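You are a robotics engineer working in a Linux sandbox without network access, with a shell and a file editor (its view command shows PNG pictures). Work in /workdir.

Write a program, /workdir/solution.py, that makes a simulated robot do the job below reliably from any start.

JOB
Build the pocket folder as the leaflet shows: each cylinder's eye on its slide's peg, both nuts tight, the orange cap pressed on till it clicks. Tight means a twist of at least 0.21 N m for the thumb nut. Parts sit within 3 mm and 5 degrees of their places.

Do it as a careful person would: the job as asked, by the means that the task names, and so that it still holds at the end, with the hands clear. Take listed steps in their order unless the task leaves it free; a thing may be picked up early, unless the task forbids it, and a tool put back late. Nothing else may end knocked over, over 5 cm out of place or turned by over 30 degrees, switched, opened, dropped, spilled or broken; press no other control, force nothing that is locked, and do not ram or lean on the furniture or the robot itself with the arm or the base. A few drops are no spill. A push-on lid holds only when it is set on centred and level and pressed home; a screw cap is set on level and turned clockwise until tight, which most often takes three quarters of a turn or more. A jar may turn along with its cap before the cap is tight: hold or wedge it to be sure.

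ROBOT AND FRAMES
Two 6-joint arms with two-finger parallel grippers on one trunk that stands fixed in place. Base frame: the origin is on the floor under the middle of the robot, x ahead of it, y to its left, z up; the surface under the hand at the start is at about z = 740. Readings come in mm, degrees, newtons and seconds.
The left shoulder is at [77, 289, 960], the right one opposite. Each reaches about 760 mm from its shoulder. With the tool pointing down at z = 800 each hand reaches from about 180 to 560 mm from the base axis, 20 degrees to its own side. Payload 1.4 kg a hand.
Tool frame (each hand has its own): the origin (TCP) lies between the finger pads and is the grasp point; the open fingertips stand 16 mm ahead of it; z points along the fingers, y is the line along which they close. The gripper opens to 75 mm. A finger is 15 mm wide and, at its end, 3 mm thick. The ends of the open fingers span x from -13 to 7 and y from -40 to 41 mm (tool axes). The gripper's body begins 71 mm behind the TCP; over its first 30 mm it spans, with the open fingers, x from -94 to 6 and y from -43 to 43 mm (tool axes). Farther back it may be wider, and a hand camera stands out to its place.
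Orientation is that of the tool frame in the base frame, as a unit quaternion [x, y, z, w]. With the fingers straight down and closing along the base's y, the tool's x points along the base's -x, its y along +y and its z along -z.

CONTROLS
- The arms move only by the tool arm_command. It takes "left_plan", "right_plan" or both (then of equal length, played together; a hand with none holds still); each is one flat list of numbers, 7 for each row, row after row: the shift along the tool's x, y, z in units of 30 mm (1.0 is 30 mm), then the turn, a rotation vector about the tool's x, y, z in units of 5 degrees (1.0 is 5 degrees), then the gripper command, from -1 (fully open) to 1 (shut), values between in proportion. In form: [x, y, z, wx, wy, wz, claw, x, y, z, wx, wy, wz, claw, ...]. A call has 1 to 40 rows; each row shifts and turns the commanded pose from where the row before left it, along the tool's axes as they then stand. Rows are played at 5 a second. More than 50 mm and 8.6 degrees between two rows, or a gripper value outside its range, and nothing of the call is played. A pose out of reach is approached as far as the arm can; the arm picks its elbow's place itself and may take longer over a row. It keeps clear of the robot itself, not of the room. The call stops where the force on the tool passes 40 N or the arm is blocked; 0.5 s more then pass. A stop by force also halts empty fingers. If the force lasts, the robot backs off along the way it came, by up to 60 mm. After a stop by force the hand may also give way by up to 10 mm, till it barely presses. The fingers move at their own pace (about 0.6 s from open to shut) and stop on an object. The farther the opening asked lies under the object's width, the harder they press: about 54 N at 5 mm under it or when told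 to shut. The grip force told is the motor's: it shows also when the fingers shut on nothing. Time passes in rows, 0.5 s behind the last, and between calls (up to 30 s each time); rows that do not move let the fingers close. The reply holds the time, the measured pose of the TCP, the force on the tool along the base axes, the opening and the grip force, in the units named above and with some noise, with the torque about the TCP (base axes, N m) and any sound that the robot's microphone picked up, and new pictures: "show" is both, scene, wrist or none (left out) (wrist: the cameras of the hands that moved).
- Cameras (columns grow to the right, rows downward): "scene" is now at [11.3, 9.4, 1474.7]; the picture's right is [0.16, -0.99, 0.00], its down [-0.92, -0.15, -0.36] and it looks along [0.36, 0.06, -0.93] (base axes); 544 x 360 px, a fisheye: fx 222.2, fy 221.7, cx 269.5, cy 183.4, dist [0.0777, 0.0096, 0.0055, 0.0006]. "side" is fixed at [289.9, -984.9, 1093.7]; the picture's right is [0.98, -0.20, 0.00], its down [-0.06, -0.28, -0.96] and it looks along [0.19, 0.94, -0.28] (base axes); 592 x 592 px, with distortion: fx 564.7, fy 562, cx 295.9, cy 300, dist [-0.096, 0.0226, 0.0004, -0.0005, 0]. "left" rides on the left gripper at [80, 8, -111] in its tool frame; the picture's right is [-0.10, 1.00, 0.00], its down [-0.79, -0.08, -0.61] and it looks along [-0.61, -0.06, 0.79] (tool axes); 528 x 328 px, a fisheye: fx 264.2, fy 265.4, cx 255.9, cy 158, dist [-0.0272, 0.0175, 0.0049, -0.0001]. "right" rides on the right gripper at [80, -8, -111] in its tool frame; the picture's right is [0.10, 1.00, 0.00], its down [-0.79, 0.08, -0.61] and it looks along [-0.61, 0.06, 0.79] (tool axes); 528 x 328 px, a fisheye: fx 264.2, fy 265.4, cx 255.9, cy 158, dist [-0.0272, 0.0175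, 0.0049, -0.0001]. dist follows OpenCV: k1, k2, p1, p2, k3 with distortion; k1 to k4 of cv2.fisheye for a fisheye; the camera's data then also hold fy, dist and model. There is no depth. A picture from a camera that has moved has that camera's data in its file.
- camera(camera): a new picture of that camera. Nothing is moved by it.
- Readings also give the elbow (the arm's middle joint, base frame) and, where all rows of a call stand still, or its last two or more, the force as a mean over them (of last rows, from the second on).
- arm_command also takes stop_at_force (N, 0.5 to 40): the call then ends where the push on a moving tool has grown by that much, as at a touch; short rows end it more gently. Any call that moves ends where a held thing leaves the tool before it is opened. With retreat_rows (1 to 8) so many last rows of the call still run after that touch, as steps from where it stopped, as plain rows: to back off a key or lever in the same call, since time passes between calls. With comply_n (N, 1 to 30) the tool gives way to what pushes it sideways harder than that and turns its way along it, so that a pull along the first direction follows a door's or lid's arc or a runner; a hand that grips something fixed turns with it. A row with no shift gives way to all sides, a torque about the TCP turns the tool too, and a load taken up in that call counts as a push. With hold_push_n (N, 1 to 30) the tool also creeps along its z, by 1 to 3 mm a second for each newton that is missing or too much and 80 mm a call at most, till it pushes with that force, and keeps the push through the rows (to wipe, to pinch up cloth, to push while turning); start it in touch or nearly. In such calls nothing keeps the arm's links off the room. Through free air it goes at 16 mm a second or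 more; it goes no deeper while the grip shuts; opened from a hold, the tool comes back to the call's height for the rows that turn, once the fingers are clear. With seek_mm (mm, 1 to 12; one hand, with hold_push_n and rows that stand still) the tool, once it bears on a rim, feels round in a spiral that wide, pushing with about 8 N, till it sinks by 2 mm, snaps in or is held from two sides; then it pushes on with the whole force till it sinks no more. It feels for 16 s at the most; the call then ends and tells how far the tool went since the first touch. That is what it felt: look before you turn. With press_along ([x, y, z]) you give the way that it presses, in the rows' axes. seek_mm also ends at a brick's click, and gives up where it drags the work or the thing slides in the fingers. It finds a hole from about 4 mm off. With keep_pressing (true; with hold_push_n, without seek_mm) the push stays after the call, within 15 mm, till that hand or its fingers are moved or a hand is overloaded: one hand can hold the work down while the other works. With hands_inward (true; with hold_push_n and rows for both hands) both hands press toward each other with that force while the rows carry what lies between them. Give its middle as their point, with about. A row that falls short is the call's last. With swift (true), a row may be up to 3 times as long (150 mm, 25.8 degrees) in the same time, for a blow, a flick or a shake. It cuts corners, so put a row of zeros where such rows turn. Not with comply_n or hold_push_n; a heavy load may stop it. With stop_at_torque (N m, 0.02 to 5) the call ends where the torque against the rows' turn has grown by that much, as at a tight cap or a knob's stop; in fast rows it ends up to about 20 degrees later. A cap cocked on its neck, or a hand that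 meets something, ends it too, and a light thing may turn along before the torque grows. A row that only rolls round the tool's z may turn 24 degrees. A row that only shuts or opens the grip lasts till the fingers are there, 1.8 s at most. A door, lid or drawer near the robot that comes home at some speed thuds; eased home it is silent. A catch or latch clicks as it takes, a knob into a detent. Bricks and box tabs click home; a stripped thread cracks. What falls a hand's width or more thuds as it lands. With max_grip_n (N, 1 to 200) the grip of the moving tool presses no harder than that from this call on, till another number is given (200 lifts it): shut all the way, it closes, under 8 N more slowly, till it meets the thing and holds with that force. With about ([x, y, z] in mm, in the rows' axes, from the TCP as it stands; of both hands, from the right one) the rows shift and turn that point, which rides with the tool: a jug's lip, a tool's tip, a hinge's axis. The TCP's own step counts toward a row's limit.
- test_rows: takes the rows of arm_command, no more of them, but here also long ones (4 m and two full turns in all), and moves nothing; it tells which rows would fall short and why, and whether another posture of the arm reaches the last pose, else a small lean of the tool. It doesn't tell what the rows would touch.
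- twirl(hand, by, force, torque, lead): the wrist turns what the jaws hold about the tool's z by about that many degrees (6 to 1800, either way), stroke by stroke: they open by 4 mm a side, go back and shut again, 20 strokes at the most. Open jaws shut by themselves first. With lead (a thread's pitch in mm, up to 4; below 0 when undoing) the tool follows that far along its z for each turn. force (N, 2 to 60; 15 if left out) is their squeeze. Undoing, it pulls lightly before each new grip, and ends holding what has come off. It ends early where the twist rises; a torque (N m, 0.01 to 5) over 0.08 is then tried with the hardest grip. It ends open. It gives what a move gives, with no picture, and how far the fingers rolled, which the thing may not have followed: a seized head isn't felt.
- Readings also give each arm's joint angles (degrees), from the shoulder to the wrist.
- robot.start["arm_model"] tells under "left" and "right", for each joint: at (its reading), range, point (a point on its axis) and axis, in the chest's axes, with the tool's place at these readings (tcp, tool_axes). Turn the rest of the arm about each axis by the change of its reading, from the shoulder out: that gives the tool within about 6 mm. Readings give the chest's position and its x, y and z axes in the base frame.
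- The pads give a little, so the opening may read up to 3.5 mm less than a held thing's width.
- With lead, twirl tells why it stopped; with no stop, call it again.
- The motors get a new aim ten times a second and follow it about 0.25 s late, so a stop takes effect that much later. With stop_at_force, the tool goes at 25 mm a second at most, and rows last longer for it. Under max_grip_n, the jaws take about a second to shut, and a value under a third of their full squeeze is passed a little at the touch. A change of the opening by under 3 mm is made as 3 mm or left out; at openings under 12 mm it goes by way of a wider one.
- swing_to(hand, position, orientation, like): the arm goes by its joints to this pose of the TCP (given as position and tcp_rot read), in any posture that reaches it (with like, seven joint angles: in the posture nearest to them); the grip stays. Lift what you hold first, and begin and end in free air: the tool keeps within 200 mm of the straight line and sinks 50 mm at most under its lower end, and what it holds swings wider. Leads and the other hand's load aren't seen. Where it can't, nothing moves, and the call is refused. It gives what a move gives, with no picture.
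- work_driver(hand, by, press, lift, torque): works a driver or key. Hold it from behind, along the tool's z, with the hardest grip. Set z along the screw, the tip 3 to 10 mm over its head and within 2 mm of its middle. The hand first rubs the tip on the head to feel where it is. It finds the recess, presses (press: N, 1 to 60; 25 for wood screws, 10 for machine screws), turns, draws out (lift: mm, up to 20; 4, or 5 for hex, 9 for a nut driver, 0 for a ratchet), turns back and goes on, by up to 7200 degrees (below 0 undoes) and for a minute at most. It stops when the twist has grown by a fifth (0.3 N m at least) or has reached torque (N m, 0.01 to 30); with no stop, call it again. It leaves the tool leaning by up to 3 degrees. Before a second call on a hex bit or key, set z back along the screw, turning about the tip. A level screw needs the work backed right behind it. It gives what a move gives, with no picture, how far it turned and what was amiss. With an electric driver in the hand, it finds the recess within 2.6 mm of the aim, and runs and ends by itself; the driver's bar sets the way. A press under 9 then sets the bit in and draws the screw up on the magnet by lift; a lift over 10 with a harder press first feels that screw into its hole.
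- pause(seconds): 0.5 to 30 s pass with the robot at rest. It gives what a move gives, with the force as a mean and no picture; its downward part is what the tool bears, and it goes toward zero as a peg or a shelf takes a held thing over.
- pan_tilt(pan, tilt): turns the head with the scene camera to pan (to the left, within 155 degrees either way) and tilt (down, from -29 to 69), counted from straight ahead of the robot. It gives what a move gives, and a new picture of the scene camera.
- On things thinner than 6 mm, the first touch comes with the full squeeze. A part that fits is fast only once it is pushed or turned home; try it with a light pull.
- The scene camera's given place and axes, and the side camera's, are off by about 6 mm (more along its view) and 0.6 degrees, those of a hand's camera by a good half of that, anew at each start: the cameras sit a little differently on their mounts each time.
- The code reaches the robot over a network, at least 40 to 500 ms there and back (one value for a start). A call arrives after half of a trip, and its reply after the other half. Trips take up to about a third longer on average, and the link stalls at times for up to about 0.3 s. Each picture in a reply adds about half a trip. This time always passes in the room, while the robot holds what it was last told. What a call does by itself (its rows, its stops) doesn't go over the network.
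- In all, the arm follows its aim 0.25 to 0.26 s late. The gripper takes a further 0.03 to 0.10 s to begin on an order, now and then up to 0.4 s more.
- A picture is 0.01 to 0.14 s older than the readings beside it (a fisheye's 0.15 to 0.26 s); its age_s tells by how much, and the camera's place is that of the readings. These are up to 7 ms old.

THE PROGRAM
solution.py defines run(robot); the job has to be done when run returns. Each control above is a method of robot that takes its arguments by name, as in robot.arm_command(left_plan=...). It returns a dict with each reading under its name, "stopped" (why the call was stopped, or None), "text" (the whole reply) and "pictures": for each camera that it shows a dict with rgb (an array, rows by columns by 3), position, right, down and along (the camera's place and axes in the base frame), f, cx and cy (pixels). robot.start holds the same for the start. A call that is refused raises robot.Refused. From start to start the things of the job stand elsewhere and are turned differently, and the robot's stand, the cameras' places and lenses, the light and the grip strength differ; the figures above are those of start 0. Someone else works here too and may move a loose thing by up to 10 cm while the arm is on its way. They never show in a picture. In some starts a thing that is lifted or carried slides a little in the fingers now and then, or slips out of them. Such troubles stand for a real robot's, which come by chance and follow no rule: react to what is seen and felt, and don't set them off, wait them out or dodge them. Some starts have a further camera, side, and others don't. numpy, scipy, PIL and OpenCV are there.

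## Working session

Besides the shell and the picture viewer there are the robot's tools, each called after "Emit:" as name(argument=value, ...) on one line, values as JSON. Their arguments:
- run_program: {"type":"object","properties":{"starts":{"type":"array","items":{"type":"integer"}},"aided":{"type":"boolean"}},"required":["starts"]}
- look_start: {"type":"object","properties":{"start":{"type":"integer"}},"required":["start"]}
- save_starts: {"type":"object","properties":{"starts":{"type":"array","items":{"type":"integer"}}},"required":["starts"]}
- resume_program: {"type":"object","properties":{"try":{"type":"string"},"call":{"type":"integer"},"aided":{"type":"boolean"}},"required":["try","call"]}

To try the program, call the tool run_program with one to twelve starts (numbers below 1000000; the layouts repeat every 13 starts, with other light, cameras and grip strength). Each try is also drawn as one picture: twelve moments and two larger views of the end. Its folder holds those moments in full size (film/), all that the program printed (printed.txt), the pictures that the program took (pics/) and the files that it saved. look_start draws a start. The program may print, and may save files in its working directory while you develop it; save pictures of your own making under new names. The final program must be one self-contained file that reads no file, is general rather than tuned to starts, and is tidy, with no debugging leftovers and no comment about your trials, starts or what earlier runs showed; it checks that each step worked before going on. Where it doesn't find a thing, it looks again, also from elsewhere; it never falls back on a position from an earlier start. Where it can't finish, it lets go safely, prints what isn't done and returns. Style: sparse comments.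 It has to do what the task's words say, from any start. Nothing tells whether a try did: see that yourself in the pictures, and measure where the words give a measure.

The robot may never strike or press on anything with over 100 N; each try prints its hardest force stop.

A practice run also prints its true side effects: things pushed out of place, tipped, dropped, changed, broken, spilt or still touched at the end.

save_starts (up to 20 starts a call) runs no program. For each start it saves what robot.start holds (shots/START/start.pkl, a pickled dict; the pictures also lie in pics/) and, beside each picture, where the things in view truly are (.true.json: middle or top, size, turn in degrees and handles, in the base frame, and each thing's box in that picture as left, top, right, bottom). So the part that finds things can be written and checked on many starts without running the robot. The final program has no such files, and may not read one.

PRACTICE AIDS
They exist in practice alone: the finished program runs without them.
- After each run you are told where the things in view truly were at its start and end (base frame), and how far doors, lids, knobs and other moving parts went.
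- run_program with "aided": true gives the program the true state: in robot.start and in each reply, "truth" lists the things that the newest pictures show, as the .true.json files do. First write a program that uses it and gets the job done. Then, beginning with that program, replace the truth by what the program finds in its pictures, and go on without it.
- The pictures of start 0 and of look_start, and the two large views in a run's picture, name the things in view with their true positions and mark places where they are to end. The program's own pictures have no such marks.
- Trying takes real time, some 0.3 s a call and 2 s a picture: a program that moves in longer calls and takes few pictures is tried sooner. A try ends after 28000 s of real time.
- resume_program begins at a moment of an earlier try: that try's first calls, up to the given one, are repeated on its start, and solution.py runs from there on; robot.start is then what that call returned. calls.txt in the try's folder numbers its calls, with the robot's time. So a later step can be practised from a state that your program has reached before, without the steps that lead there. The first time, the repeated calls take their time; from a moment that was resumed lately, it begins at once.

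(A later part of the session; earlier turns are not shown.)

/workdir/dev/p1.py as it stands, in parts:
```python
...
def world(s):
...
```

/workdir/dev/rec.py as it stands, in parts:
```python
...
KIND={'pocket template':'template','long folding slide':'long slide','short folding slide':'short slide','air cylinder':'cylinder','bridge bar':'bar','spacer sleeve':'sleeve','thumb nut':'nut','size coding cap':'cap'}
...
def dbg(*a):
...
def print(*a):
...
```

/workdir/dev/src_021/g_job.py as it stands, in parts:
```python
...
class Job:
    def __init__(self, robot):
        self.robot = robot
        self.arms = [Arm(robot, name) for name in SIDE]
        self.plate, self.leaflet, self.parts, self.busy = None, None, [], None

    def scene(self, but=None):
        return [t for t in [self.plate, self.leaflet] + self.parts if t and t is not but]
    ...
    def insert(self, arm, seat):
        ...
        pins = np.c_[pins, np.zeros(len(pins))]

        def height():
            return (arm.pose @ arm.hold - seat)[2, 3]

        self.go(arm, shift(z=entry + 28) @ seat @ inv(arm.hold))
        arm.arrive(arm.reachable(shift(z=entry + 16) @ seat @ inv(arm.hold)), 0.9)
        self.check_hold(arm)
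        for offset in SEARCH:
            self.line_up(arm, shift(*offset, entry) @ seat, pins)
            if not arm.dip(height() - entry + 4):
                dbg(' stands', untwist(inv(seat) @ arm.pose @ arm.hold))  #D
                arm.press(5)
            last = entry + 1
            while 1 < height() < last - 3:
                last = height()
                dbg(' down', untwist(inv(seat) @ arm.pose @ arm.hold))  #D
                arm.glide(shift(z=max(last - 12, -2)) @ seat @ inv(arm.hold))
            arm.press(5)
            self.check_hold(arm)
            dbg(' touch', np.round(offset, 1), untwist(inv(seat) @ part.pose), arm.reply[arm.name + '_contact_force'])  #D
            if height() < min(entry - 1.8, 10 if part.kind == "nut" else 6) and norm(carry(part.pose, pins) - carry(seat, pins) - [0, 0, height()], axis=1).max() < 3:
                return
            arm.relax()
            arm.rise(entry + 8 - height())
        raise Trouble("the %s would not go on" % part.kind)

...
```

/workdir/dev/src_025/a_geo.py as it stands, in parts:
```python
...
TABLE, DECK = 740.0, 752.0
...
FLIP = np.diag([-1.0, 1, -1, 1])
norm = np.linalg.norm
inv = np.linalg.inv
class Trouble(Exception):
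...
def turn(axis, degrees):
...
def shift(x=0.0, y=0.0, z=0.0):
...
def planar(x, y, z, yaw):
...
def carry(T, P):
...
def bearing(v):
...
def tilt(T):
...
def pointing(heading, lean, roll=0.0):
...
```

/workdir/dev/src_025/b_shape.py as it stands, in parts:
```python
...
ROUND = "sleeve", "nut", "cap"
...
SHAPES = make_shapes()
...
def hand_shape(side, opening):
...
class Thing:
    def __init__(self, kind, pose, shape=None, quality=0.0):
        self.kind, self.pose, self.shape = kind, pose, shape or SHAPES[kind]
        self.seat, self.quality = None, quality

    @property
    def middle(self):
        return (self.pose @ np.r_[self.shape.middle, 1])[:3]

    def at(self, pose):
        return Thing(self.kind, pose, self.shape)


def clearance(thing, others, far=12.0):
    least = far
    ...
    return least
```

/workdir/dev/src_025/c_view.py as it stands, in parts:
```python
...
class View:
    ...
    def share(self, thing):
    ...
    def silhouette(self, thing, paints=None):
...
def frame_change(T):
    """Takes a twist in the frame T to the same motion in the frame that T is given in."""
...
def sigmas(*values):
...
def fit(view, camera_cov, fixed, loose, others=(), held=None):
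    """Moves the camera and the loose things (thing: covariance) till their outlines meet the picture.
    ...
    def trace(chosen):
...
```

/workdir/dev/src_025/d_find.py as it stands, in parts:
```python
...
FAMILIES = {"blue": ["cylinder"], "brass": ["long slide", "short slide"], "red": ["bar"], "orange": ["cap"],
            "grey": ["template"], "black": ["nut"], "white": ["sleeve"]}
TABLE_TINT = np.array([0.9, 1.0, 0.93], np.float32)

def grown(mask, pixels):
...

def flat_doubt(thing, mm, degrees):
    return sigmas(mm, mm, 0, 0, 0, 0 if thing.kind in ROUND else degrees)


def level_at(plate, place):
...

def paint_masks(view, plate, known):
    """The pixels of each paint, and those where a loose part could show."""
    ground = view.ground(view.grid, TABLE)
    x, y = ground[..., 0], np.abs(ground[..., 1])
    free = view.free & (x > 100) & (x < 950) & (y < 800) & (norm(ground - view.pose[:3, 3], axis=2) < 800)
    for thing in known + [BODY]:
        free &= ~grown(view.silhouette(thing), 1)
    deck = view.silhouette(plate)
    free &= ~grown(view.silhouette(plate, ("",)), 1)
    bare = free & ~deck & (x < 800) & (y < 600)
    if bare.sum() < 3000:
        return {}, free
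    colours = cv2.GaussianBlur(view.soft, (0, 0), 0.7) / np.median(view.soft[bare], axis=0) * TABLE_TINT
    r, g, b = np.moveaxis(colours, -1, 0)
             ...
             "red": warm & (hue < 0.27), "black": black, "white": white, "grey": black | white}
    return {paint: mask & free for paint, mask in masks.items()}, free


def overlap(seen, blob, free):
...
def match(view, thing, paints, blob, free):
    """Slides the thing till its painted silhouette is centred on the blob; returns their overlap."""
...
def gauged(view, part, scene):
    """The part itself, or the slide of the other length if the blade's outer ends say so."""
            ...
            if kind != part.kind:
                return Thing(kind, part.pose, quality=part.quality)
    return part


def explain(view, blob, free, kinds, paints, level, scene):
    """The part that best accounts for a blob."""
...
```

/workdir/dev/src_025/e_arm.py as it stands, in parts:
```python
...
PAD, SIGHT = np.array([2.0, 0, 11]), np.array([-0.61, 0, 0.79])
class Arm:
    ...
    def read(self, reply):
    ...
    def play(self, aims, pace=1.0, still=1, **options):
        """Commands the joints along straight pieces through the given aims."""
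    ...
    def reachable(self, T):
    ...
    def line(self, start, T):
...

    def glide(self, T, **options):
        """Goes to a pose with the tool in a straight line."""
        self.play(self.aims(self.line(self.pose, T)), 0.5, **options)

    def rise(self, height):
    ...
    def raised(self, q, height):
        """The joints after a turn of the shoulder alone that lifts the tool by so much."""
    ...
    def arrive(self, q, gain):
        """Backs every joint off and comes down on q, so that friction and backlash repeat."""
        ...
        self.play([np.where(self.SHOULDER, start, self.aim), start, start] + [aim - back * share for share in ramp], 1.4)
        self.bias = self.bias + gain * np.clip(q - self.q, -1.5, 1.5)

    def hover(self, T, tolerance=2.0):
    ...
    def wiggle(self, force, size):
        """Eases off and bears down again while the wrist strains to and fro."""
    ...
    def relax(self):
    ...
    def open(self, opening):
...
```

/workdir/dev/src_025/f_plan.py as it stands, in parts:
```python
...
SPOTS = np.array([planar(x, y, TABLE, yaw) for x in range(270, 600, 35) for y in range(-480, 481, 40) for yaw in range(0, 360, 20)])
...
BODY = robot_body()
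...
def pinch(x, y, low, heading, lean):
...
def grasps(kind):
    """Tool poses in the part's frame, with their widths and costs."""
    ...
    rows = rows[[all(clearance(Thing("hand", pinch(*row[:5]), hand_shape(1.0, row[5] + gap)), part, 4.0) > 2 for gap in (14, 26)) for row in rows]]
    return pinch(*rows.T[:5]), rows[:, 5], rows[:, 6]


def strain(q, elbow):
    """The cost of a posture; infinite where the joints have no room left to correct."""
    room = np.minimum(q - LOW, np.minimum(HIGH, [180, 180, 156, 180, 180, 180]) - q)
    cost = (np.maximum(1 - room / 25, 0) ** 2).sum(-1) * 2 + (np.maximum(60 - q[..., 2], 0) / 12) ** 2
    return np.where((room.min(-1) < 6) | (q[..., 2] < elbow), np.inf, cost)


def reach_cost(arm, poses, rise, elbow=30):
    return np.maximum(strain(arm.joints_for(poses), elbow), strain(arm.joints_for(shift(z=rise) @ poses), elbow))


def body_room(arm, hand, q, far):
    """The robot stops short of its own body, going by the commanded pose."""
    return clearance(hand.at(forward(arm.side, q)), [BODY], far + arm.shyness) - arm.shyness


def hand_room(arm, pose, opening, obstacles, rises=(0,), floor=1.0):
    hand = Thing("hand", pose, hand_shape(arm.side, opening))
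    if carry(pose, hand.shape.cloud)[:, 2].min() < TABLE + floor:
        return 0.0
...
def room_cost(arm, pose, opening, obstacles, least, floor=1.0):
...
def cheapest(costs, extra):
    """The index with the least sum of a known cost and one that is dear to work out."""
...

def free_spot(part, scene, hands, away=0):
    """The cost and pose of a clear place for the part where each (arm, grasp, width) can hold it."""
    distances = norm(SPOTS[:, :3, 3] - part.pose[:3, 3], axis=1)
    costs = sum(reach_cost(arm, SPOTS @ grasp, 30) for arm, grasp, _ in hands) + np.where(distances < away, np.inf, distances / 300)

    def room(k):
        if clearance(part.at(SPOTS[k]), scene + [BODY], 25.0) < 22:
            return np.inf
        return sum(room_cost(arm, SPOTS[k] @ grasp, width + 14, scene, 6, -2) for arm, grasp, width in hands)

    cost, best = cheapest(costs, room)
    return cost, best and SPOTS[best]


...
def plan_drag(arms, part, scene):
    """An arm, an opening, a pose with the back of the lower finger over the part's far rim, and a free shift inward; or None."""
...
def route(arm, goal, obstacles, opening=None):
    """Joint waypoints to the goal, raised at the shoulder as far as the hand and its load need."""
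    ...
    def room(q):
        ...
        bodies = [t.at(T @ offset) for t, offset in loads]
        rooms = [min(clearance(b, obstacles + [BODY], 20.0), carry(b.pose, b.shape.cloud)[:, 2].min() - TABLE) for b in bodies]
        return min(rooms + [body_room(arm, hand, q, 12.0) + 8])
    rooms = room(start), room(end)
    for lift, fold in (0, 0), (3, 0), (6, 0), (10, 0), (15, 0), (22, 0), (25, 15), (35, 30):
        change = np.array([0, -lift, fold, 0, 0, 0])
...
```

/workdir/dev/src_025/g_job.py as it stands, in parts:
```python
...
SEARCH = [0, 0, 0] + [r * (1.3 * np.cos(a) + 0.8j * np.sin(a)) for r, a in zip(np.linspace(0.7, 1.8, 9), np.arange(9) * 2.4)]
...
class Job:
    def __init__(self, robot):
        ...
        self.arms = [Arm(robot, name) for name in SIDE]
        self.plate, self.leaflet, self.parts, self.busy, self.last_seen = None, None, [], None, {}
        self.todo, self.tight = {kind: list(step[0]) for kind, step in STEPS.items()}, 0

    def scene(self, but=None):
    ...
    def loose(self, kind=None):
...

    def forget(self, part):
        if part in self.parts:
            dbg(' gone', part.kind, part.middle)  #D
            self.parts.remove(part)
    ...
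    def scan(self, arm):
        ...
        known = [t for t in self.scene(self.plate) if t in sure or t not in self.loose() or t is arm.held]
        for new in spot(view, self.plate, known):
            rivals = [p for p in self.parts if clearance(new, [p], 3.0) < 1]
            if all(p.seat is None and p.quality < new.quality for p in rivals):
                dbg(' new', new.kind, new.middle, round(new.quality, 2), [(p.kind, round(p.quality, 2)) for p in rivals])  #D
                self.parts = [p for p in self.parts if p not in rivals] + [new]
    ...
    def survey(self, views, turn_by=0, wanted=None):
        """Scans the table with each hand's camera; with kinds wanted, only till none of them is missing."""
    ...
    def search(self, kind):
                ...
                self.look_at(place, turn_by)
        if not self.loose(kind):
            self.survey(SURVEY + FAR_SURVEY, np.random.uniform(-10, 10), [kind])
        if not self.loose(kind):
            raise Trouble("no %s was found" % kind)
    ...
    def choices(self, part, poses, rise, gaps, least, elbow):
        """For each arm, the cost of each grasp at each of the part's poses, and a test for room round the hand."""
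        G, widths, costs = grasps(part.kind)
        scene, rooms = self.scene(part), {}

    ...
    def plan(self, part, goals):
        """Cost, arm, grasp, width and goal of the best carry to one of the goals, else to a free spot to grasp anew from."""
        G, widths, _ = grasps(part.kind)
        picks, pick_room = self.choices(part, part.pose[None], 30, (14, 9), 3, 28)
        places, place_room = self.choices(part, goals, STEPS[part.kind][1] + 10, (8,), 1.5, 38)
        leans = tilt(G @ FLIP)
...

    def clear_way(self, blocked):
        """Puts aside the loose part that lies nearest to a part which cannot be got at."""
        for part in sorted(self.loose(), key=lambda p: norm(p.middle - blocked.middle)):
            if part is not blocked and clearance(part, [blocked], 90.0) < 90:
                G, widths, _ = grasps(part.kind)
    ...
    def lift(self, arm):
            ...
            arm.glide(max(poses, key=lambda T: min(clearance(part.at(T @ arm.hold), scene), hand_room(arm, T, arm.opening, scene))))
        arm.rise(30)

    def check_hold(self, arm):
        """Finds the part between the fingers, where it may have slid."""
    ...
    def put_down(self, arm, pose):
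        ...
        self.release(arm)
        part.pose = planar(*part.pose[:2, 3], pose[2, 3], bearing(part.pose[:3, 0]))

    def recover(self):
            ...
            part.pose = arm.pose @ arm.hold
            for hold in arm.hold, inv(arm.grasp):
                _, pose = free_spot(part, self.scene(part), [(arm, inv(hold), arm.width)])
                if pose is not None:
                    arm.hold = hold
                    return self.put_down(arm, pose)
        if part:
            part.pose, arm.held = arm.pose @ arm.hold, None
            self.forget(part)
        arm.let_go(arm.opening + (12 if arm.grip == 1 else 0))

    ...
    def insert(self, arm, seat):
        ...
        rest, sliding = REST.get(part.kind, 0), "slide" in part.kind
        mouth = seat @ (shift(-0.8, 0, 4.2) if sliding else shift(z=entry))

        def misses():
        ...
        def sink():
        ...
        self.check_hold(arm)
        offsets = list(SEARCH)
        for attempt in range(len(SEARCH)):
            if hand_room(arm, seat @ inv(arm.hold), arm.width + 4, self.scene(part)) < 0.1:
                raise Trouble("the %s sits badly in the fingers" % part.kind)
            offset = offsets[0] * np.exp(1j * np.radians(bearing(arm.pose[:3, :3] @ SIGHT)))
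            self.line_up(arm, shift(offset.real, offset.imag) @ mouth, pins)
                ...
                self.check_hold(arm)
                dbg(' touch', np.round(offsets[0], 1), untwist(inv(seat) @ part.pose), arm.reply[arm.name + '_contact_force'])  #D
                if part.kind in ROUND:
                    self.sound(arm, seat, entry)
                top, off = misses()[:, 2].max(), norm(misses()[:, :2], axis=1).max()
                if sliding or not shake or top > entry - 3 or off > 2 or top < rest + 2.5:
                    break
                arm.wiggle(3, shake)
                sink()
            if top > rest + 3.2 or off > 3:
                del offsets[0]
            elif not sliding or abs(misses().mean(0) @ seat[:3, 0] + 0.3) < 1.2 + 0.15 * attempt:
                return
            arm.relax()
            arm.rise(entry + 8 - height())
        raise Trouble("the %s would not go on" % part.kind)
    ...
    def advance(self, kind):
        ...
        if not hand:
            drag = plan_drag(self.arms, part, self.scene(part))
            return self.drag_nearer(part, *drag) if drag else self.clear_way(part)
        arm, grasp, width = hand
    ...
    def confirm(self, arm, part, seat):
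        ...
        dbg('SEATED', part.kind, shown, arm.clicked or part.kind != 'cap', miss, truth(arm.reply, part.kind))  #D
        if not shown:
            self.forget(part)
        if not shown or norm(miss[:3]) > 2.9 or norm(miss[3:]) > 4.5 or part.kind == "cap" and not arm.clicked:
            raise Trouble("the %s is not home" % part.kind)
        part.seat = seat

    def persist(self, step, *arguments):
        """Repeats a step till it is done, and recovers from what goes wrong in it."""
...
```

```bash
cd /workdir && python3 - <<'E'
def sub(f,a,b,n=1):
    s=open(f).read(); assert s.count(a)>=1,(f,a); open(f,'w').write(s.replace(a,b,n if n else -1))
b,d,e,p,g='src/b_shape.py','src/d_find.py','src/e_arm.py','src/f_plan.py','src/g_job.py'
sub(b,'''        self.seat, self.quality = None, quality

''','''        self.seat, self.quality, self.propped = None, quality, False

    @property
    def askew(self):
        return self.propped or tilt(self.pose) > 5

''')
sub(b,'''    def at(self, pose):''','''    @property
    def bottom(self):
        return carry(self.pose, self.shape.cloud)[:, 2].min()

    def at(self, pose):''')
sub(b,'''def clearance(thing''','''# How else a part may lie after a fall, and how many regrasps it then takes to stand it up.
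SIDEWAYS, UPSIDE_DOWN = (turn(1, 90), 1), (turn(1, 180), 2)
TUMBLES = {"cylinder": [SIDEWAYS, (turn(0, 90), 1.5), (turn(0, -90), 1.5), (turn(1, 162), 2)],
           "sleeve": [SIDEWAYS], "nut": [SIDEWAYS, UPSIDE_DOWN], "cap": [SIDEWAYS, UPSIDE_DOWN]}


def rests(kind):
    return [(np.eye(4), 0)] + TUMBLES.get(kind, [])


def grounded(kind, T):
    """The pose moved so that the part lies on z = 0 with its middle over the origin."""
    thing = Thing(kind, T)
    return shift(*-thing.middle[:2], -thing.bottom) @ T


def clearance(thing''')
# finding
sub(d,'''def flat_doubt(thing, mm, degrees):
    return sigmas(mm, mm, 0, 0, 0, 0 if thing.kind in ROUND else degrees)
''','''def lying_doubt(thing, mm, degrees):
    """How far off a loose part may be, in its own frame: along the ground, or every way if it may be propped up."""
    spin = 0 if thing.kind in ROUND and abs(thing.pose[2, 2]) > 0.99 else degrees
    change = frame_change(inv(thing.pose) @ shift(*thing.middle))
    return change @ sigmas(mm, mm, *np.array([mm / 2, degrees, degrees]) * thing.propped, spin) @ change.T
''')
s=open(d).read()
a=s.index('def paint_masks'); z=s.index('    if bare.sum() < 3000')
s=s[:a]+'''def paint_masks(view, plate, known):
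    """The pixels of each paint, those where a loose part could show, and those that each known thing takes up."""
    ground = view.ground(view.grid, TABLE)
    x, y = ground[..., 0], np.abs(ground[..., 1])
    free = view.free & (x > 100) & (x < 950) & (y < 800) & (norm(ground - view.pose[:3, 3], axis=2) < 800)
    free &= ~grown(view.silhouette(BODY) | view.silhouette(plate, ("",)), 1)
    taken = np.any([grown(view.silhouette(thing), 1) for thing in known] + [~free], axis=0)
    bare = ~taken & ~view.silhouette(plate) & (x < 800) & (y < 600)
'''+s[z:]
s=s.replace('''        return {}, free
''','''        return {}, free, taken
''').replace('''    return {paint: mask & free for paint, mask in masks.items()}, free
''','''    return masks, free, taken
''').replace("and those that each known thing takes up.","and those that are taken up.")
s=s.replace('''                return Thing(kind, part.pose, quality=part.quality)
''','''                other = Thing(kind, part.pose, quality=part.quality)
                other.propped = part.propped
                return other
''')
a=s.index('def explain(')
s=s[:a]+'''def explain(view, blob, free, kinds, paints, level, scene, fallen):
    """The part that best accounts for a blob. A fallen one may have tumbled, or lean on something."""
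    def judge(thing, mm, degrees):
        support, weight = fit(view, np.zeros((6, 6)), [], {thing: lying_doubt(thing, mm, degrees)}, scene)[1][thing]
        thing.quality = support * overlap(view.silhouette(thing, paints), blob, free) * view.share(thing) * weight / (weight + 8)

    guesses = []
    for kind in kinds:
        for rest, _ in rests(kind)[:None if fallen else 1]:
            span = 1 if kind in ROUND and abs(rest[2, 2]) > 0.9 else 180 if kind in ("bar", "sleeve") else 360
            things = [Thing(kind, planar(0, 0, level, yaw) @ grounded(kind, rest)) for yaw in range(0, span, 10)]
            overlaps = np.array([match(view, t, paints, blob, free) for t in things])
            peaks = (overlaps >= np.roll(overlaps, 1)) & (overlaps >= np.roll(overlaps, -1)) & (overlaps > (0.35 if fallen else 0.45))
            guesses += [(overlaps[i], things[i]) for i in np.flatnonzero(peaks)]
    things = [thing for _, thing in sorted(guesses, key=lambda guess: -guess[0])[:10 if fallen else 4]]
    for thing in things:
        thing.propped = fallen and clearance(thing, scene) < 6
        for mm, degrees in ((12, 14), (5, 6), (3, 3)) if thing.propped else ((3, 5),):
            judge(thing, mm, degrees)
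    if fallen: dbg('  explain', [(t.kind[:3], round(t.quality, 2), int(tilt(t.pose)), t.propped) for t in things])  #D
    return max(things, key=lambda t: t.quality, default=None)


def spot(view, plate, known, fallen):
    """The parts that the picture shows besides the known things. The fallen kinds may lie on top of these."""
    masks, anywhere, taken = paint_masks(view, plate, known)
    found = []
    for paint, kinds in FAMILIES.items() if masks else ():
        paints, fell = ("white", "black") if paint == "grey" else (paint,), bool(fallen & set(kinds))
        alike = ("",) + (WARM if paint in WARM else paints)
        free = anywhere & ~np.any([grown(view.silhouette(t, alike), 2) for t in known + found], axis=0) if fell else ~taken
        mask = cv2.morphologyEx((masks[paint] & free).astype(np.uint8), cv2.MORPH_CLOSE, np.ones((3, 3)))
        count, labels, stats, centres = cv2.connectedComponentsWithStats(cv2.morphologyEx(mask, cv2.MORPH_OPEN, np.ones((2, 2))))
        for k in np.flatnonzero(stats[1:, cv2.CC_STAT_AREA] > 25) + 1:
            place, blob = view.ground(centres[k], TABLE + 8), labels == k
            area = blob.sum() * (norm(place - view.pose[:3, 3]) / view.focal[0] / SHAPES[kinds[0]].radius) ** 2
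            ring = grown(blob, 6) & ~grown(blob, 3) & ~taken
            if 0.12 < area < 4.5 and np.any([mask[ring] for mask in masks.values()], axis=0).sum() <= 0.4 * ring.sum():
                thing = explain(view, blob, free, kinds, paints, level_at(plate, place), known + [plate], fell)
                if thing and thing.quality > 0.25:
                    found.append(gauged(view, thing, known))
                    taken = taken | grown(view.silhouette(found[-1]), 1)
    return found


'''
s=s.replace('''TABLE_TINT =''','''WARM = "brass", "orange", "red"
TABLE_TINT =''')
open(d,'w').write(s)
# arm
sub(e,'''            if reply["stopped"] or any(float(mm) > 3 for mm in re.findall(r"short by ([\\d.]+) mm", reply["text"])):''','''            if reply["stopped"] or "short by" in reply["text"]:''')
sub(e,'''        self.bias = self.bias + gain * np.clip(q - self.q, -1.5, 1.5)
''','''        if np.abs(q - self.q).max() > 7:
            self.aim, self.synced = self.q, False
            raise Trouble("the %s arm strayed from its aim" % self.name)
        self.bias = np.clip(self.bias + gain * np.clip(q - self.q, -1.5, 1.5), -2.5, 2.5)
''')
sub(e,'''    def glide(self, T, **options):
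        """Goes to a pose with the tool in a straight line."""
        self.play(self.aims(self.line(self.pose, T)), 0.5, **options)''','''    def glide(self, T, push=0.0):
        """Goes to a pose with the tool in a straight line."""
        self.play(self.aims(self.line(self.pose, T), push), 0.5)''')
# planning
sub(p,'''LEANS =''','''# Where to pinch a tumbled part from any side: a point, the line along which the fingers close, width.
ACROSS = [(turn(2, angle), 0) for angle in range(0, 360, 15)]
TUMBLED_SITES = {
    "cylinder": [((x, 0, z), turn(2, a), 29.6) for x in (8, 16.5, 25) for z in (9, 16) for a in (0, 180)]
    + [((16.55, y, z), turn(2, a), 39.7) for y in (-8, 8) for z in (7, 13) for a in (90, 270)]
    + [((x, y, 12.75), turn(0, a), 25.5) for x in (20, 28) for y in (-5, 5) for a in (90, 270)],
    **{kind: [((0, 0, z), turn(2, a), width) for z in heights for a in range(0, 360, 15)]
       for kind, heights, width in (("sleeve", (7, 14.5), 18), ("nut", (9.3,), 27.2), ("cap", (7, 15), 19.6))},
}
LEANS =''')
sub(p,'''ACROSS = [(turn(2, angle), 0) for angle in range(0, 360, 15)]
''','')
sub(p,'''    return pinch(*rows.T[:5]), rows[:, 5], rows[:, 6]
''','''    return pinch(*rows.T[:5]), rows[:, 5], rows[:, 6]


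@cache
def tumbled_grasps(kind):
    rows = [(shift(*point) @ axes @ turn(1, angle) @ shift(*-PAD), width) for point, axes, width in TUMBLED_SITES[kind] for angle in range(0, 360, 10)]
    part = [Thing(kind, np.eye(4))]
    rows = [(G, width) for G, width in rows if all(clearance(Thing("hand", G, hand_shape(1.0, width + gap)), part, 4.0) > 2 for gap in (14, 26))]
    return np.array([G for G, _ in rows]), np.array([width for _, width in rows])


def grasps_for(part):
    """The grasps that suit the way the part lies."""
    if tilt(part.pose) < 25 or part.kind not in TUMBLES:
        return grasps(part.kind)
    G, widths = tumbled_grasps(part.kind)
    leans, slants = tilt(part.pose @ G @ FLIP), np.abs((part.pose @ G)[:, 2, 1])
    keep = (leans < 66) & (slants < 0.45)
    return G[keep], widths[keep], ((leans / 40) ** 2 + (slants * 6) ** 2 + norm(carry(G, PAD[None])[:, 0] - part.shape.middle, axis=1) / 8)[keep]
''')
sub(p,'''def free_spot(part, scene, hands, away=0):
    """The cost and pose of a clear place for the part where each (arm, grasp, width) can hold it."""
    distances = norm(SPOTS[:, :3, 3] - part.pose[:3, 3], axis=1)
    costs = sum(reach_cost(arm, SPOTS @ grasp, 30) for arm, grasp, _ in hands) + np.where(distances < away, np.inf, distances / 300)

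    def room(k):
        if clearance(part.at(SPOTS[k]), scene + [BODY], 25.0) < 22:
            return np.inf
        return sum(room_cost(arm, SPOTS[k] @ grasp, width + 14, scene, 6, -2) for arm, grasp, width in hands)

    cost, best = cheapest(costs, room)
    return cost, best and SPOTS[best]
''','''def free_spot(part, scene, hands, away=0, lying=np.eye(4)):
    """The cost and pose of a clear place for the part where each (arm, grasp, width) can hold it."""
    spots, distances = SPOTS @ lying, norm(SPOTS[:, :3, 3] - part.pose[:3, 3], axis=1)
    costs = sum(reach_cost(arm, spots @ grasp, 30) for arm, grasp, _ in hands) + np.where(distances < away, np.inf, distances / 300)
    margin = 22 if tilt(lying) < 5 else 45

    def room(k):
        if clearance(part.at(spots[k]), scene + [BODY], margin + 3.0) < margin:
            return np.inf
        return sum(room_cost(arm, spots[k] @ grasp, width + 14, scene, 6, -2) for arm, grasp, width in hands)

    cost, best = cheapest(costs, room)
    return cost, best and spots[best]


def set_down(arm, kind, grasp, width):
    """The cost and the way of laying down a part so held that it comes to rest as nearly upright as can be."""
    options = [(np.inf, None)]
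    for lean in range(-30, 61, 5):
        lying = grounded(kind, pointing(0, lean) @ inv(grasp))
        if carry(lying @ grasp, hand_shape(arm.side, width + 14).cloud)[:, 2].min() > 1:
            for rest, regrasps in rests(kind):
                off = abs(tilt(lying) - tilt(rest)) if kind in ROUND else tilt(lying @ inv(rest))
                if off < 21:
                    options.append((12 * regrasps + (off / 8) ** 2 + (lean / 40) ** 2, lying))
    return min(options, key=lambda option: option[0])
''')
sub(p,'''    for lift, fold in (0, 0), (3, 0), (6, 0), (10, 0), (15, 0), (22, 0), (25, 15), (35, 30):''','''    for lift, fold in (0, 0), (3, 0), (6, 0), (10, 0), (15, 0), (22, 0), (5, -15), (25, 15), (15, -30), (35, 30):''')
sub(p,'''carry(b.pose, b.shape.cloud)[:, 2].min() - TABLE)''','''b.bottom - TABLE)''')
sub(p,'''    if carry(pose, hand.shape.cloud)[:, 2].min() < TABLE + floor:''','''    if hand.bottom < TABLE + floor:''')
sub(p,'''        if carry(lying @ grasp, hand_shape(arm.side, width + 14).cloud)[:, 2].min() > 1:''','''        if Thing("hand", lying @ grasp, hand_shape(arm.side, width + 14)).bottom > 1:''')
# job
sub(g,'flat_doubt','lying_doubt',0)
sub(g,'''self.busy, self.last_seen = None, None, [], None, {}
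''','''self.busy = None, None, [], None
        self.last_seen, self.fallen = {}, set()
''')
sub(g,'''        for new in spot(view, self.plate, known):
            rivals = [p for p in self.parts if clearance(new, [p], 3.0) < 1]
''','''        for new in spot(view, self.plate, known, self.fallen):
            rivals = [p for p in self.parts if clearance(new, [p], 3.0) < (-4.5 if new.propped and (p.seat is not None or p.kind != new.kind) else 1)]
''')
sub(g,'''round(new.quality, 2), [(p.kind''','''round(new.quality, 2), round(tilt(new.pose)), new.propped, [(p.kind''')
sub(g,'''        if not self.loose(kind):
            self.survey(''','''        if not self.loose(kind):
            self.fallen.add(kind)
            self.survey(''')
sub(g,'''        G, widths, costs = grasps(part.kind)
        scene, rooms''','''        G, widths, costs = grasps_for(part)
        scene, rooms''')
sub(g,'''        G, widths, _ = grasps(part.kind)
        picks, pick_room = self.choices(part, part.pose[None], 30, (14, 9), 3, 28)
''','''        G, widths, _ = grasps_for(part)
        picks, pick_room = self.choices(part, part.pose[None], 30, (14, 9), 3, 28)
        if part.askew:
            return self.plan_righting(part, picks, pick_room)
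''')
sub(g,'''    def clear_way(self''','''    def plan_righting(self, part, picks, pick_room):
        """As plan does, for a part that has first to be laid flat on the table, or turned up."""
        G, widths, _ = grasps_for(part)
        landings = [set_down(self.arms[0], part.kind, grasp, width) for grasp, width in zip(G, widths)]
        costs = picks + [cost for cost, _ in landings]

        def room(a, k, i):
            way_in = hand_room(self.arms[a], part.pose @ G[i], widths[i] + 14, [part], (5, 10, 16), -2)
            return pick_room(a, k, i) if way_in > 1.5 else np.inf

        for attempt in range(20):
            cost, best = cheapest(costs, room)
            if not best:
                break
            hand = self.arms[best[0]], G[best[2]], widths[best[2]]
            _, goal = free_spot(part, self.scene(part), [hand], 0, landings[best[2]][1])
            if goal is not None:
                return cost + 6, hand, goal, False
            costs[best] = np.inf
        return np.inf, None, None, False

    def clear_way(self''')
sub(g,'''            if part is not blocked and clearance''','''            if part is not blocked and not part.askew and clearance''')
sub(g,'''        arm.rise(30)

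''','''        arm.rise(max(30, DECK + 52 - part.bottom) if part.propped else 30)

''')
sub(g,'''        part.pose = planar(*part.pose[:2, 3], pose[2, 3], bearing(part.pose[:3, 0]))
''','''        if part.askew or tilt(pose) > 5:
            self.forget(part, True)
        else:
            part.pose = planar(*part.pose[:2, 3], pose[2, 3], bearing(part.pose[:3, 0]))
''')
sub(g,'''    def forget(self, part):
        if part in self.parts:
''','''    def forget(self, part, fell=False):
        if fell:
            self.fallen.add(part.kind)
        if part in self.parts:
''')
sub(g,'''            for hold in arm.hold, inv(arm.grasp):
                _, pose = free_spot(part, self.scene(part), [(arm, inv(hold), arm.width)])
                if pose is not None:
                    arm.hold = hold
                    return self.put_down(arm, pose)
        if part:
            part.pose, arm.held = arm.pose @ arm.hold, None
            self.forget(part)
''','''            for grasp in inv(arm.hold), arm.grasp:
                _, lying = set_down(arm, part.kind, grasp, arm.width)
                pose = None if lying is None else free_spot(part, self.scene(part), [(arm, grasp, arm.width)], 0, lying)[1]
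                if pose is not None:
                    arm.hold = inv(grasp)
                    return self.put_down(arm, pose)
        if part:
            part.pose, arm.held = arm.pose @ arm.hold, None
            self.forget(part, True)
''')
sub(g,'''        if not shown:
            self.forget(part)
        if not shown or norm(miss[:3]) > 2.9 or norm(miss[3:]) > 4.5 or part.kind == "cap" and not arm.clicked:
''','''        if not shown or norm(miss[:3]) > 2.9 or norm(miss[3:]) > 4.5 or part.kind == "cap" and not arm.clicked:
            part.propped = True
            if not shown:
                self.forget(part, True)
''')
sub(g,'''        mouth = seat @ (shift(-0.8, 0, 4.2) if sliding else shift(z=entry))
''','''        # A slide goes between its rails with its blade on the template, and is then pushed back off that.
        mouth = seat @ shift(-1.8 * sliding, 0, entry)
''')
sub(g,'''bearing(arm.pose[:3, :3] @ SIGHT)))''','''bearing(seat[:3, 1] if sliding else arm.pose[:3, :3] @ SIGHT)))''')
sub(g,'''                top, off = misses()[:, 2].max(), norm(misses()[:, :2], axis=1).max()
                if sliding or not shake or top > entry - 3 or off > 2 or top < rest + 2.5:
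                    break
                arm.wiggle(3, shake)
                sink()
            if top > rest + 3.2 or off > 3:
                del offsets[0]
            elif not sliding or abs(misses().mean(0) @ seat[:3, 0] + 0.3) < 1.2 + 0.15 * attempt:
                return
            arm.relax()
''','''                top, off, short = misses()[:, 2].max(), norm(misses()[:, :2], axis=1).max(), -misses().mean(0) @ seat[:3, 0]
                if shake and sliding and short > 0.9:
                    arm.glide(shift(*seat[:3, 0] * (short + shake)) @ arm.pose, 4)
                elif shake and not sliding and rest + 2.5 < top < entry - 3 and off < 2:
                    arm.wiggle(3, shake)
                    sink()
                else:
                    break
            if top < rest + 3.2 and off < 3:
                return
            arm.relax()
''')
sub(g,'''        offsets = list(SEARCH)
        for attempt in range(len(SEARCH)):
''','''        for offset in SEARCH:
''')
sub(g,'''            offset = offsets[0] * np.exp''','''            offset = offset * np.exp''')
sub(g,'np.round(offsets[0], 1)','np.round(offset, 1)')
sub(g,'''            drag = plan_drag(self.arms, part, self.scene(part))
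''','''            drag = None if part.askew else plan_drag(self.arms, part, self.scene(part))
''')
E
cat > dev/chaos.py <<'E'
# drops parts on purpose, to practise the recovery
CH=dict(rng=np.random.default_rng(SEED),left={},when=None)
_pick,_line,_go=Job.pick,Job.line_up,Job.go
def tr(job,arm,kind,near):
    r=job.robot.camera(camera=arm.name); r2=job.robot.camera(camera='scene')
    T={tuple(t['centre']):t for t in r.get('truth',[])+r2.get('truth',[]) if KIND.get(t['name'])==kind and norm((np.array(t['centre'])-near)[:2])<120}
    return [(*map(int,t['centre']),int(t['yaw']),t['tilt']) for t in T.values()]
def drop(job,arm):
    part=arm.held; CH['when']=None; at=(arm.pose@arm.hold)[:3,3]
    arm.open(arm.width+5); arm.play([arm.aim],still=3); arm.opening=0.0
    dbg('DROP',part.kind,at,CH['how'],tr(job,arm,part.kind,at))
    raise Trouble('dropped on purpose')
def pick(job,part,arm,grasp,width):
    key=part.kind,len(job.todo[part.kind])
    ok=_pick(job,part,arm,grasp,width)
    if ok and key not in CH['left'] and CH['rng'].random()<RATE.get(part.kind,RATE[None]):
        CH['left'][key]=1; CH['when']=CH['how']=CH['rng'].choice(['lift','way','seat','seat'])
        if CH['when']=='lift': drop(job,arm)
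    return ok
def go(job,arm,T,opening=None):
    if arm.held and CH['when']=='way':
        aims=list(route(arm,T,job.scene(arm.held)))+[arm.reachable(T)]
        k=CH['rng'].uniform(.3,.95); p=[arm.q]+aims; i=len(p)//2-1 if len(p)>2 else 0
        arm.play(arm.aims(p[1:i+1]+[p[i]+(p[i+1]-p[i])*k])); drop(job,arm)
    _go(job,arm,T,opening)
def line_up(job,arm,pose,pins):
    if CH['when']=='seat':
        arm.arrive(arm.raised(arm.reachable(pose@inv(arm.hold)),CH['rng'].uniform(9,28)),0); drop(job,arm)
    _line(job,arm,pose,pins)
Job.pick,Job.line_up,Job.go=pick,line_up,go
E
cat > dev/mkc.sh <<'E'
#!/bin/sh
# mkc.sh SEED RATES main
cd /workdir; echo "SEED=$1; RATE=$2" > dev/_seed.py; dev/mk.sh dev/_seed.py dev/chaos.py ${3:-dev/full.py}
E
chmod +x dev/mkc.sh
cat > dev/p7.py <<'E'
from p1 import *
job=world(4); job.parts=[]
for kind in TUMBLES:
    t0=time.time(); print(kind,len(tumbled_grasps(kind)[0]),f'{time.time()-t0:.1f}s')
    for rest,n in TUMBLES[kind]:
        for yaw in 0,90,200:
          for x,y,z in (380,-150,TABLE),(600,80,DECK):
            part=Thing(kind,planar(x,y,z,yaw)@grounded(kind,rest)); job.parts=[part]; out=[]; t0=time.time()
            for step in range(4):
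                cost,hand,goal,_=job.plan(part,None)
                if not hand: out.append('FAIL'); break
                arm,G,w=hand; out.append(f'{arm.name[0]} w{w} pick{tilt(part.pose@G@FLIP):.0f} put{tilt(goal@G@FLIP):.0f} tilt{tilt(goal):.0f} c{cost:.0f}')
                r=min((r for r,_ in rests(kind)),key=lambda r:abs(tilt(goal)-tilt(r)) if kind in ROUND else tilt(goal@inv(r)))
                if tilt(r)<1: break
                best=max((turn(2,a)@r@turn(2,b) for a in range(0,360,5) for b in (range(0,360,15) if kind in ROUND else [0])),key=lambda R:np.trace(R.T@goal))
                part.pose=shift(*goal[:2,3],TABLE)@grounded(kind,best)
            print('  ',rest[2,:3].round(1),yaw,x,f'{time.time()-t0:.1f}s',*out,sep=' | ',flush=True)
E
cd dev && python3 p7.py
```

```text
cylinder 720 0.6s
   | [-1.  0.  0.] | 0 | 380 | 0.6s | r w29.6 pick20 put55 tilt15 c13
   | [-1.  0.  0.] | 0 | 600 | 2.8s | l w29.6 pick30 put30 tilt90 c20 | r w29.6 pick60 put30 tilt0 c9
   | [-1.  0.  0.] | 90 | 380 | 0.7s | l w29.6 pick60 put30 tilt0 c9
   | [-1.  0.  0.] | 90 | 600 | 1.6s | l w29.6 pick60 put30 tilt0 c14
   | [-1.  0.  0.] | 200 | 380 | 0.8s | l w29.6 pick60 put30 tilt0 c14
   | [-1.  0.  0.] | 200 | 600 | 1.2s | r w29.6 pick60 put30 tilt0 c9
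   | [0. 1. 0.] | 0 | 380 | 0.9s | r w39.7 pick50 put30 tilt10 c10
   | [0. 1. 0.] | 0 | 600 | 2.6s | l w25.5 pick50 put30 tilt90 c23 | r w29.6 pick60 put30 tilt0 c9
   | [0. 1. 0.] | 90 | 380 | 0.4s | r w39.7 pick20 put55 tilt15 c13
   | [0. 1. 0.] | 90 | 600 | 2.1s | l w39.7 pick30 put30 tilt90 c27 | l w39.7 pick20 put55 tilt15 c13
   | [0. 1. 0.] | 200 | 380 | 0.6s | l w39.7 pick50 put30 tilt10 c10
   | [0. 1. 0.] | 200 | 600 | 1.3s | l w39.7 pick50 put30 tilt10 c10
   | [ 0. -1.  0.] | 0 | 380 | 0.5s | l w39.7 pick50 put30 tilt10 c10
   | [ 0. -1.  0.] | 0 | 600 | 3.1s | l w25.5 pick50 put30 tilt90 c23 | r w29.6 pick30 put55 tilt5 c10
   | [ 0. -1.  0.] | 90 | 380 | 0.6s | l w39.7 pick50 put30 tilt10 c10
   | [ 0. -1.  0.] | 90 | 600 | 1.5s | l w39.7 pick50 put30 tilt10 c11
   | [ 0. -1.  0.] | 200 | 380 | 0.9s | r w39.7 pick50 put30 tilt10 c11
   | [ 0. -1.  0.] | 200 | 600 | 2.0s | l w39.7 pick40 put40 tilt90 c27 | r w39.7 pick50 put30 tilt10 c10
   | [-0.3  0.  -1. ] | 0 | 380 | 1.5s | r w29.6 pick22 put50 tilt90 c21 | r w29.6 pick40 put50 tilt0 c9
   | [-0.3  0.  -1. ] | 0 | 600 | 2.5s | l w39.7 pick52 put30 tilt100 c31 | l w39.7 pick50 put30 tilt10 c11
   | [-0.3  0.  -1. ] | 90 | 380 | 1.3s | l w29.6 pick52 put20 tilt90 c20 | r w29.6 pick30 put55 tilt5 c11
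   | [-0.3  0.  -1. ] | 90 | 600 | 2.6s | l w39.7 pick52 put30 tilt100 c31 | l w39.7 pick50 put30 tilt10 c11
   | [-0.3  0.  -1. ] | 200 | 380 | 1.8s | r w29.6 pick42 put30 tilt90 c21 | l w29.6 pick60 put30 tilt0 c9
   | [-0.3  0.  -1. ] | 200 | 600 | 3.2s | l w29.6 pick52 put20 tilt90 c20 | r w29.6 pick60 put30 tilt0 c9
sleeve 1728 0.8s
   | [-1.  0.  0.] | 0 | 380 | 0.4s | r w18 pick20 put55 tilt15 c12
   | [-1.  0.  0.] | 0 | 600 | 2.4s | l w18 pick40 put40 tilt90 c30 | l w18 pick20 put55 tilt15 c12
   | [-1.  0.  0.] | 90 | 380 | 0.5s | l w18 pick50 put30 tilt10 c9
   | [-1.  0.  0.] | 90 | 600 | 0.5s | FAIL
   | [-1.  0.  0.] | 200 | 380 | 0.8s | l w18 pick50 put30 tilt10 c14
   | [-1.  0.  0.] | 200 | 600 | 1.8s | l w18 pick50 put30 tilt10 c19
nut 864 0.3s
   | [-1.  0.  0.] | 0 | 380 | 0.3s | r w27.2 pick20 put55 tilt15 c12
   | [-1.  0.  0.] | 0 | 600 | 2.4s | l w27.2 pick33 put30 tilt90 c31 | l w27.2 pick30 put55 tilt5 c9
   | [-1.  0.  0.] | 90 | 380 | 0.5s | l w27.2 pick50 put30 tilt10 c9
   | [-1.  0.  0.] | 90 | 600 | 2.2s | l w27.2 pick52 put30 tilt10 c21
   | [-1.  0.  0.] | 200 | 380 | 1.0s | l w27.2 pick33 put55 tilt5 c10
   | [-1.  0.  0.] | 200 | 600 | 2.5s | l w27.2 pick50 put30 tilt10 c20
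   | [-0.  0. -1.] | 0 | 380 | 1.1s | FAIL
   | [-0.  0. -1.] | 0 | 600 | 1.1s | FAIL
   | [-0.  0. -1.] | 90 | 380 | 1.0s | FAIL
   | [-0.  0. -1.] | 90 | 600 | 0.9s | FAIL
   | [-0.  0. -1.] | 200 | 380 | 1.1s | FAIL
   | [-0.  0. -1.] | 200 | 600 | 1.0s | FAIL
cap 1728 0.8s
   | [-1.  0.  0.] | 0 | 380 | 0.5s | r w19.6 pick20 put55 tilt15 c12
   | [-1.  0.  0.] | 0 | 600 | 0.7s | FAIL
   | [-1.  0.  0.] | 90 | 380 | 0.6s | l w19.6 pick50 put30 tilt10 c9
   | [-1.  0.  0.] | 90 | 600 | 0.7s | FAIL
   | [-1.  0.  0.] | 200 | 380 | 0.8s | l w19.6 pick50 put30 tilt10 c15
   | [-1.  0.  0.] | 200 | 600 | 2.3s | l w19.6 pick50 put30 tilt10 c19
   | [-0.  0. -1.] | 0 | 380 | 2.2s | r w19.6 pick40 put50 tilt90 c21 | r w19.6 pick30 put55 tilt5 c9
   | [-0.  0. -1.] | 0 | 600 | 4.2s | l w19.6 pick50 put30 tilt100 c22 | l w19.6 pick50 put30 tilt10 c10
   | [-0.  0. -1.] | 90 | 380 | 2.2s | r w19.6 pick40 put50 tilt90 c21 | r w19.6 pick30 put55 tilt5 c9
   | [-0.  0. -1.] | 90 | 600 | 3.9s | l w19.6 pick50 put30 tilt100 c22 | l w19.6 pick50 put30 tilt10 c10
   | [-0.  0. -1.] | 200 | 380 | 1.8s | r w19.6 pick40 put50 tilt90 c21 | r w19.6 pick30 put55 tilt5 c9
   | [-0.  0. -1.] | 200 | 600 | 4.4s | l w19.6 pick50 put30 tilt100 c22 | l w19.6 pick50 put30 tilt10 c10
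```

```bash
cd /workdir && sed -i 's/("nut", (9.3,), 27.2)/("nut", (6, 9.3), 27.2)/' src/f_plan.py && sed -i 's/^CH=dict(rng=np.random.default_rng(SEED)/CH=dict(rng=np.random.default_rng(SEED+int(os.getcwd().split("start")[-1]))/' dev/chaos.py && dev/mkc.sh 1 '{None:0.8}'
```

```text
(no output)
```

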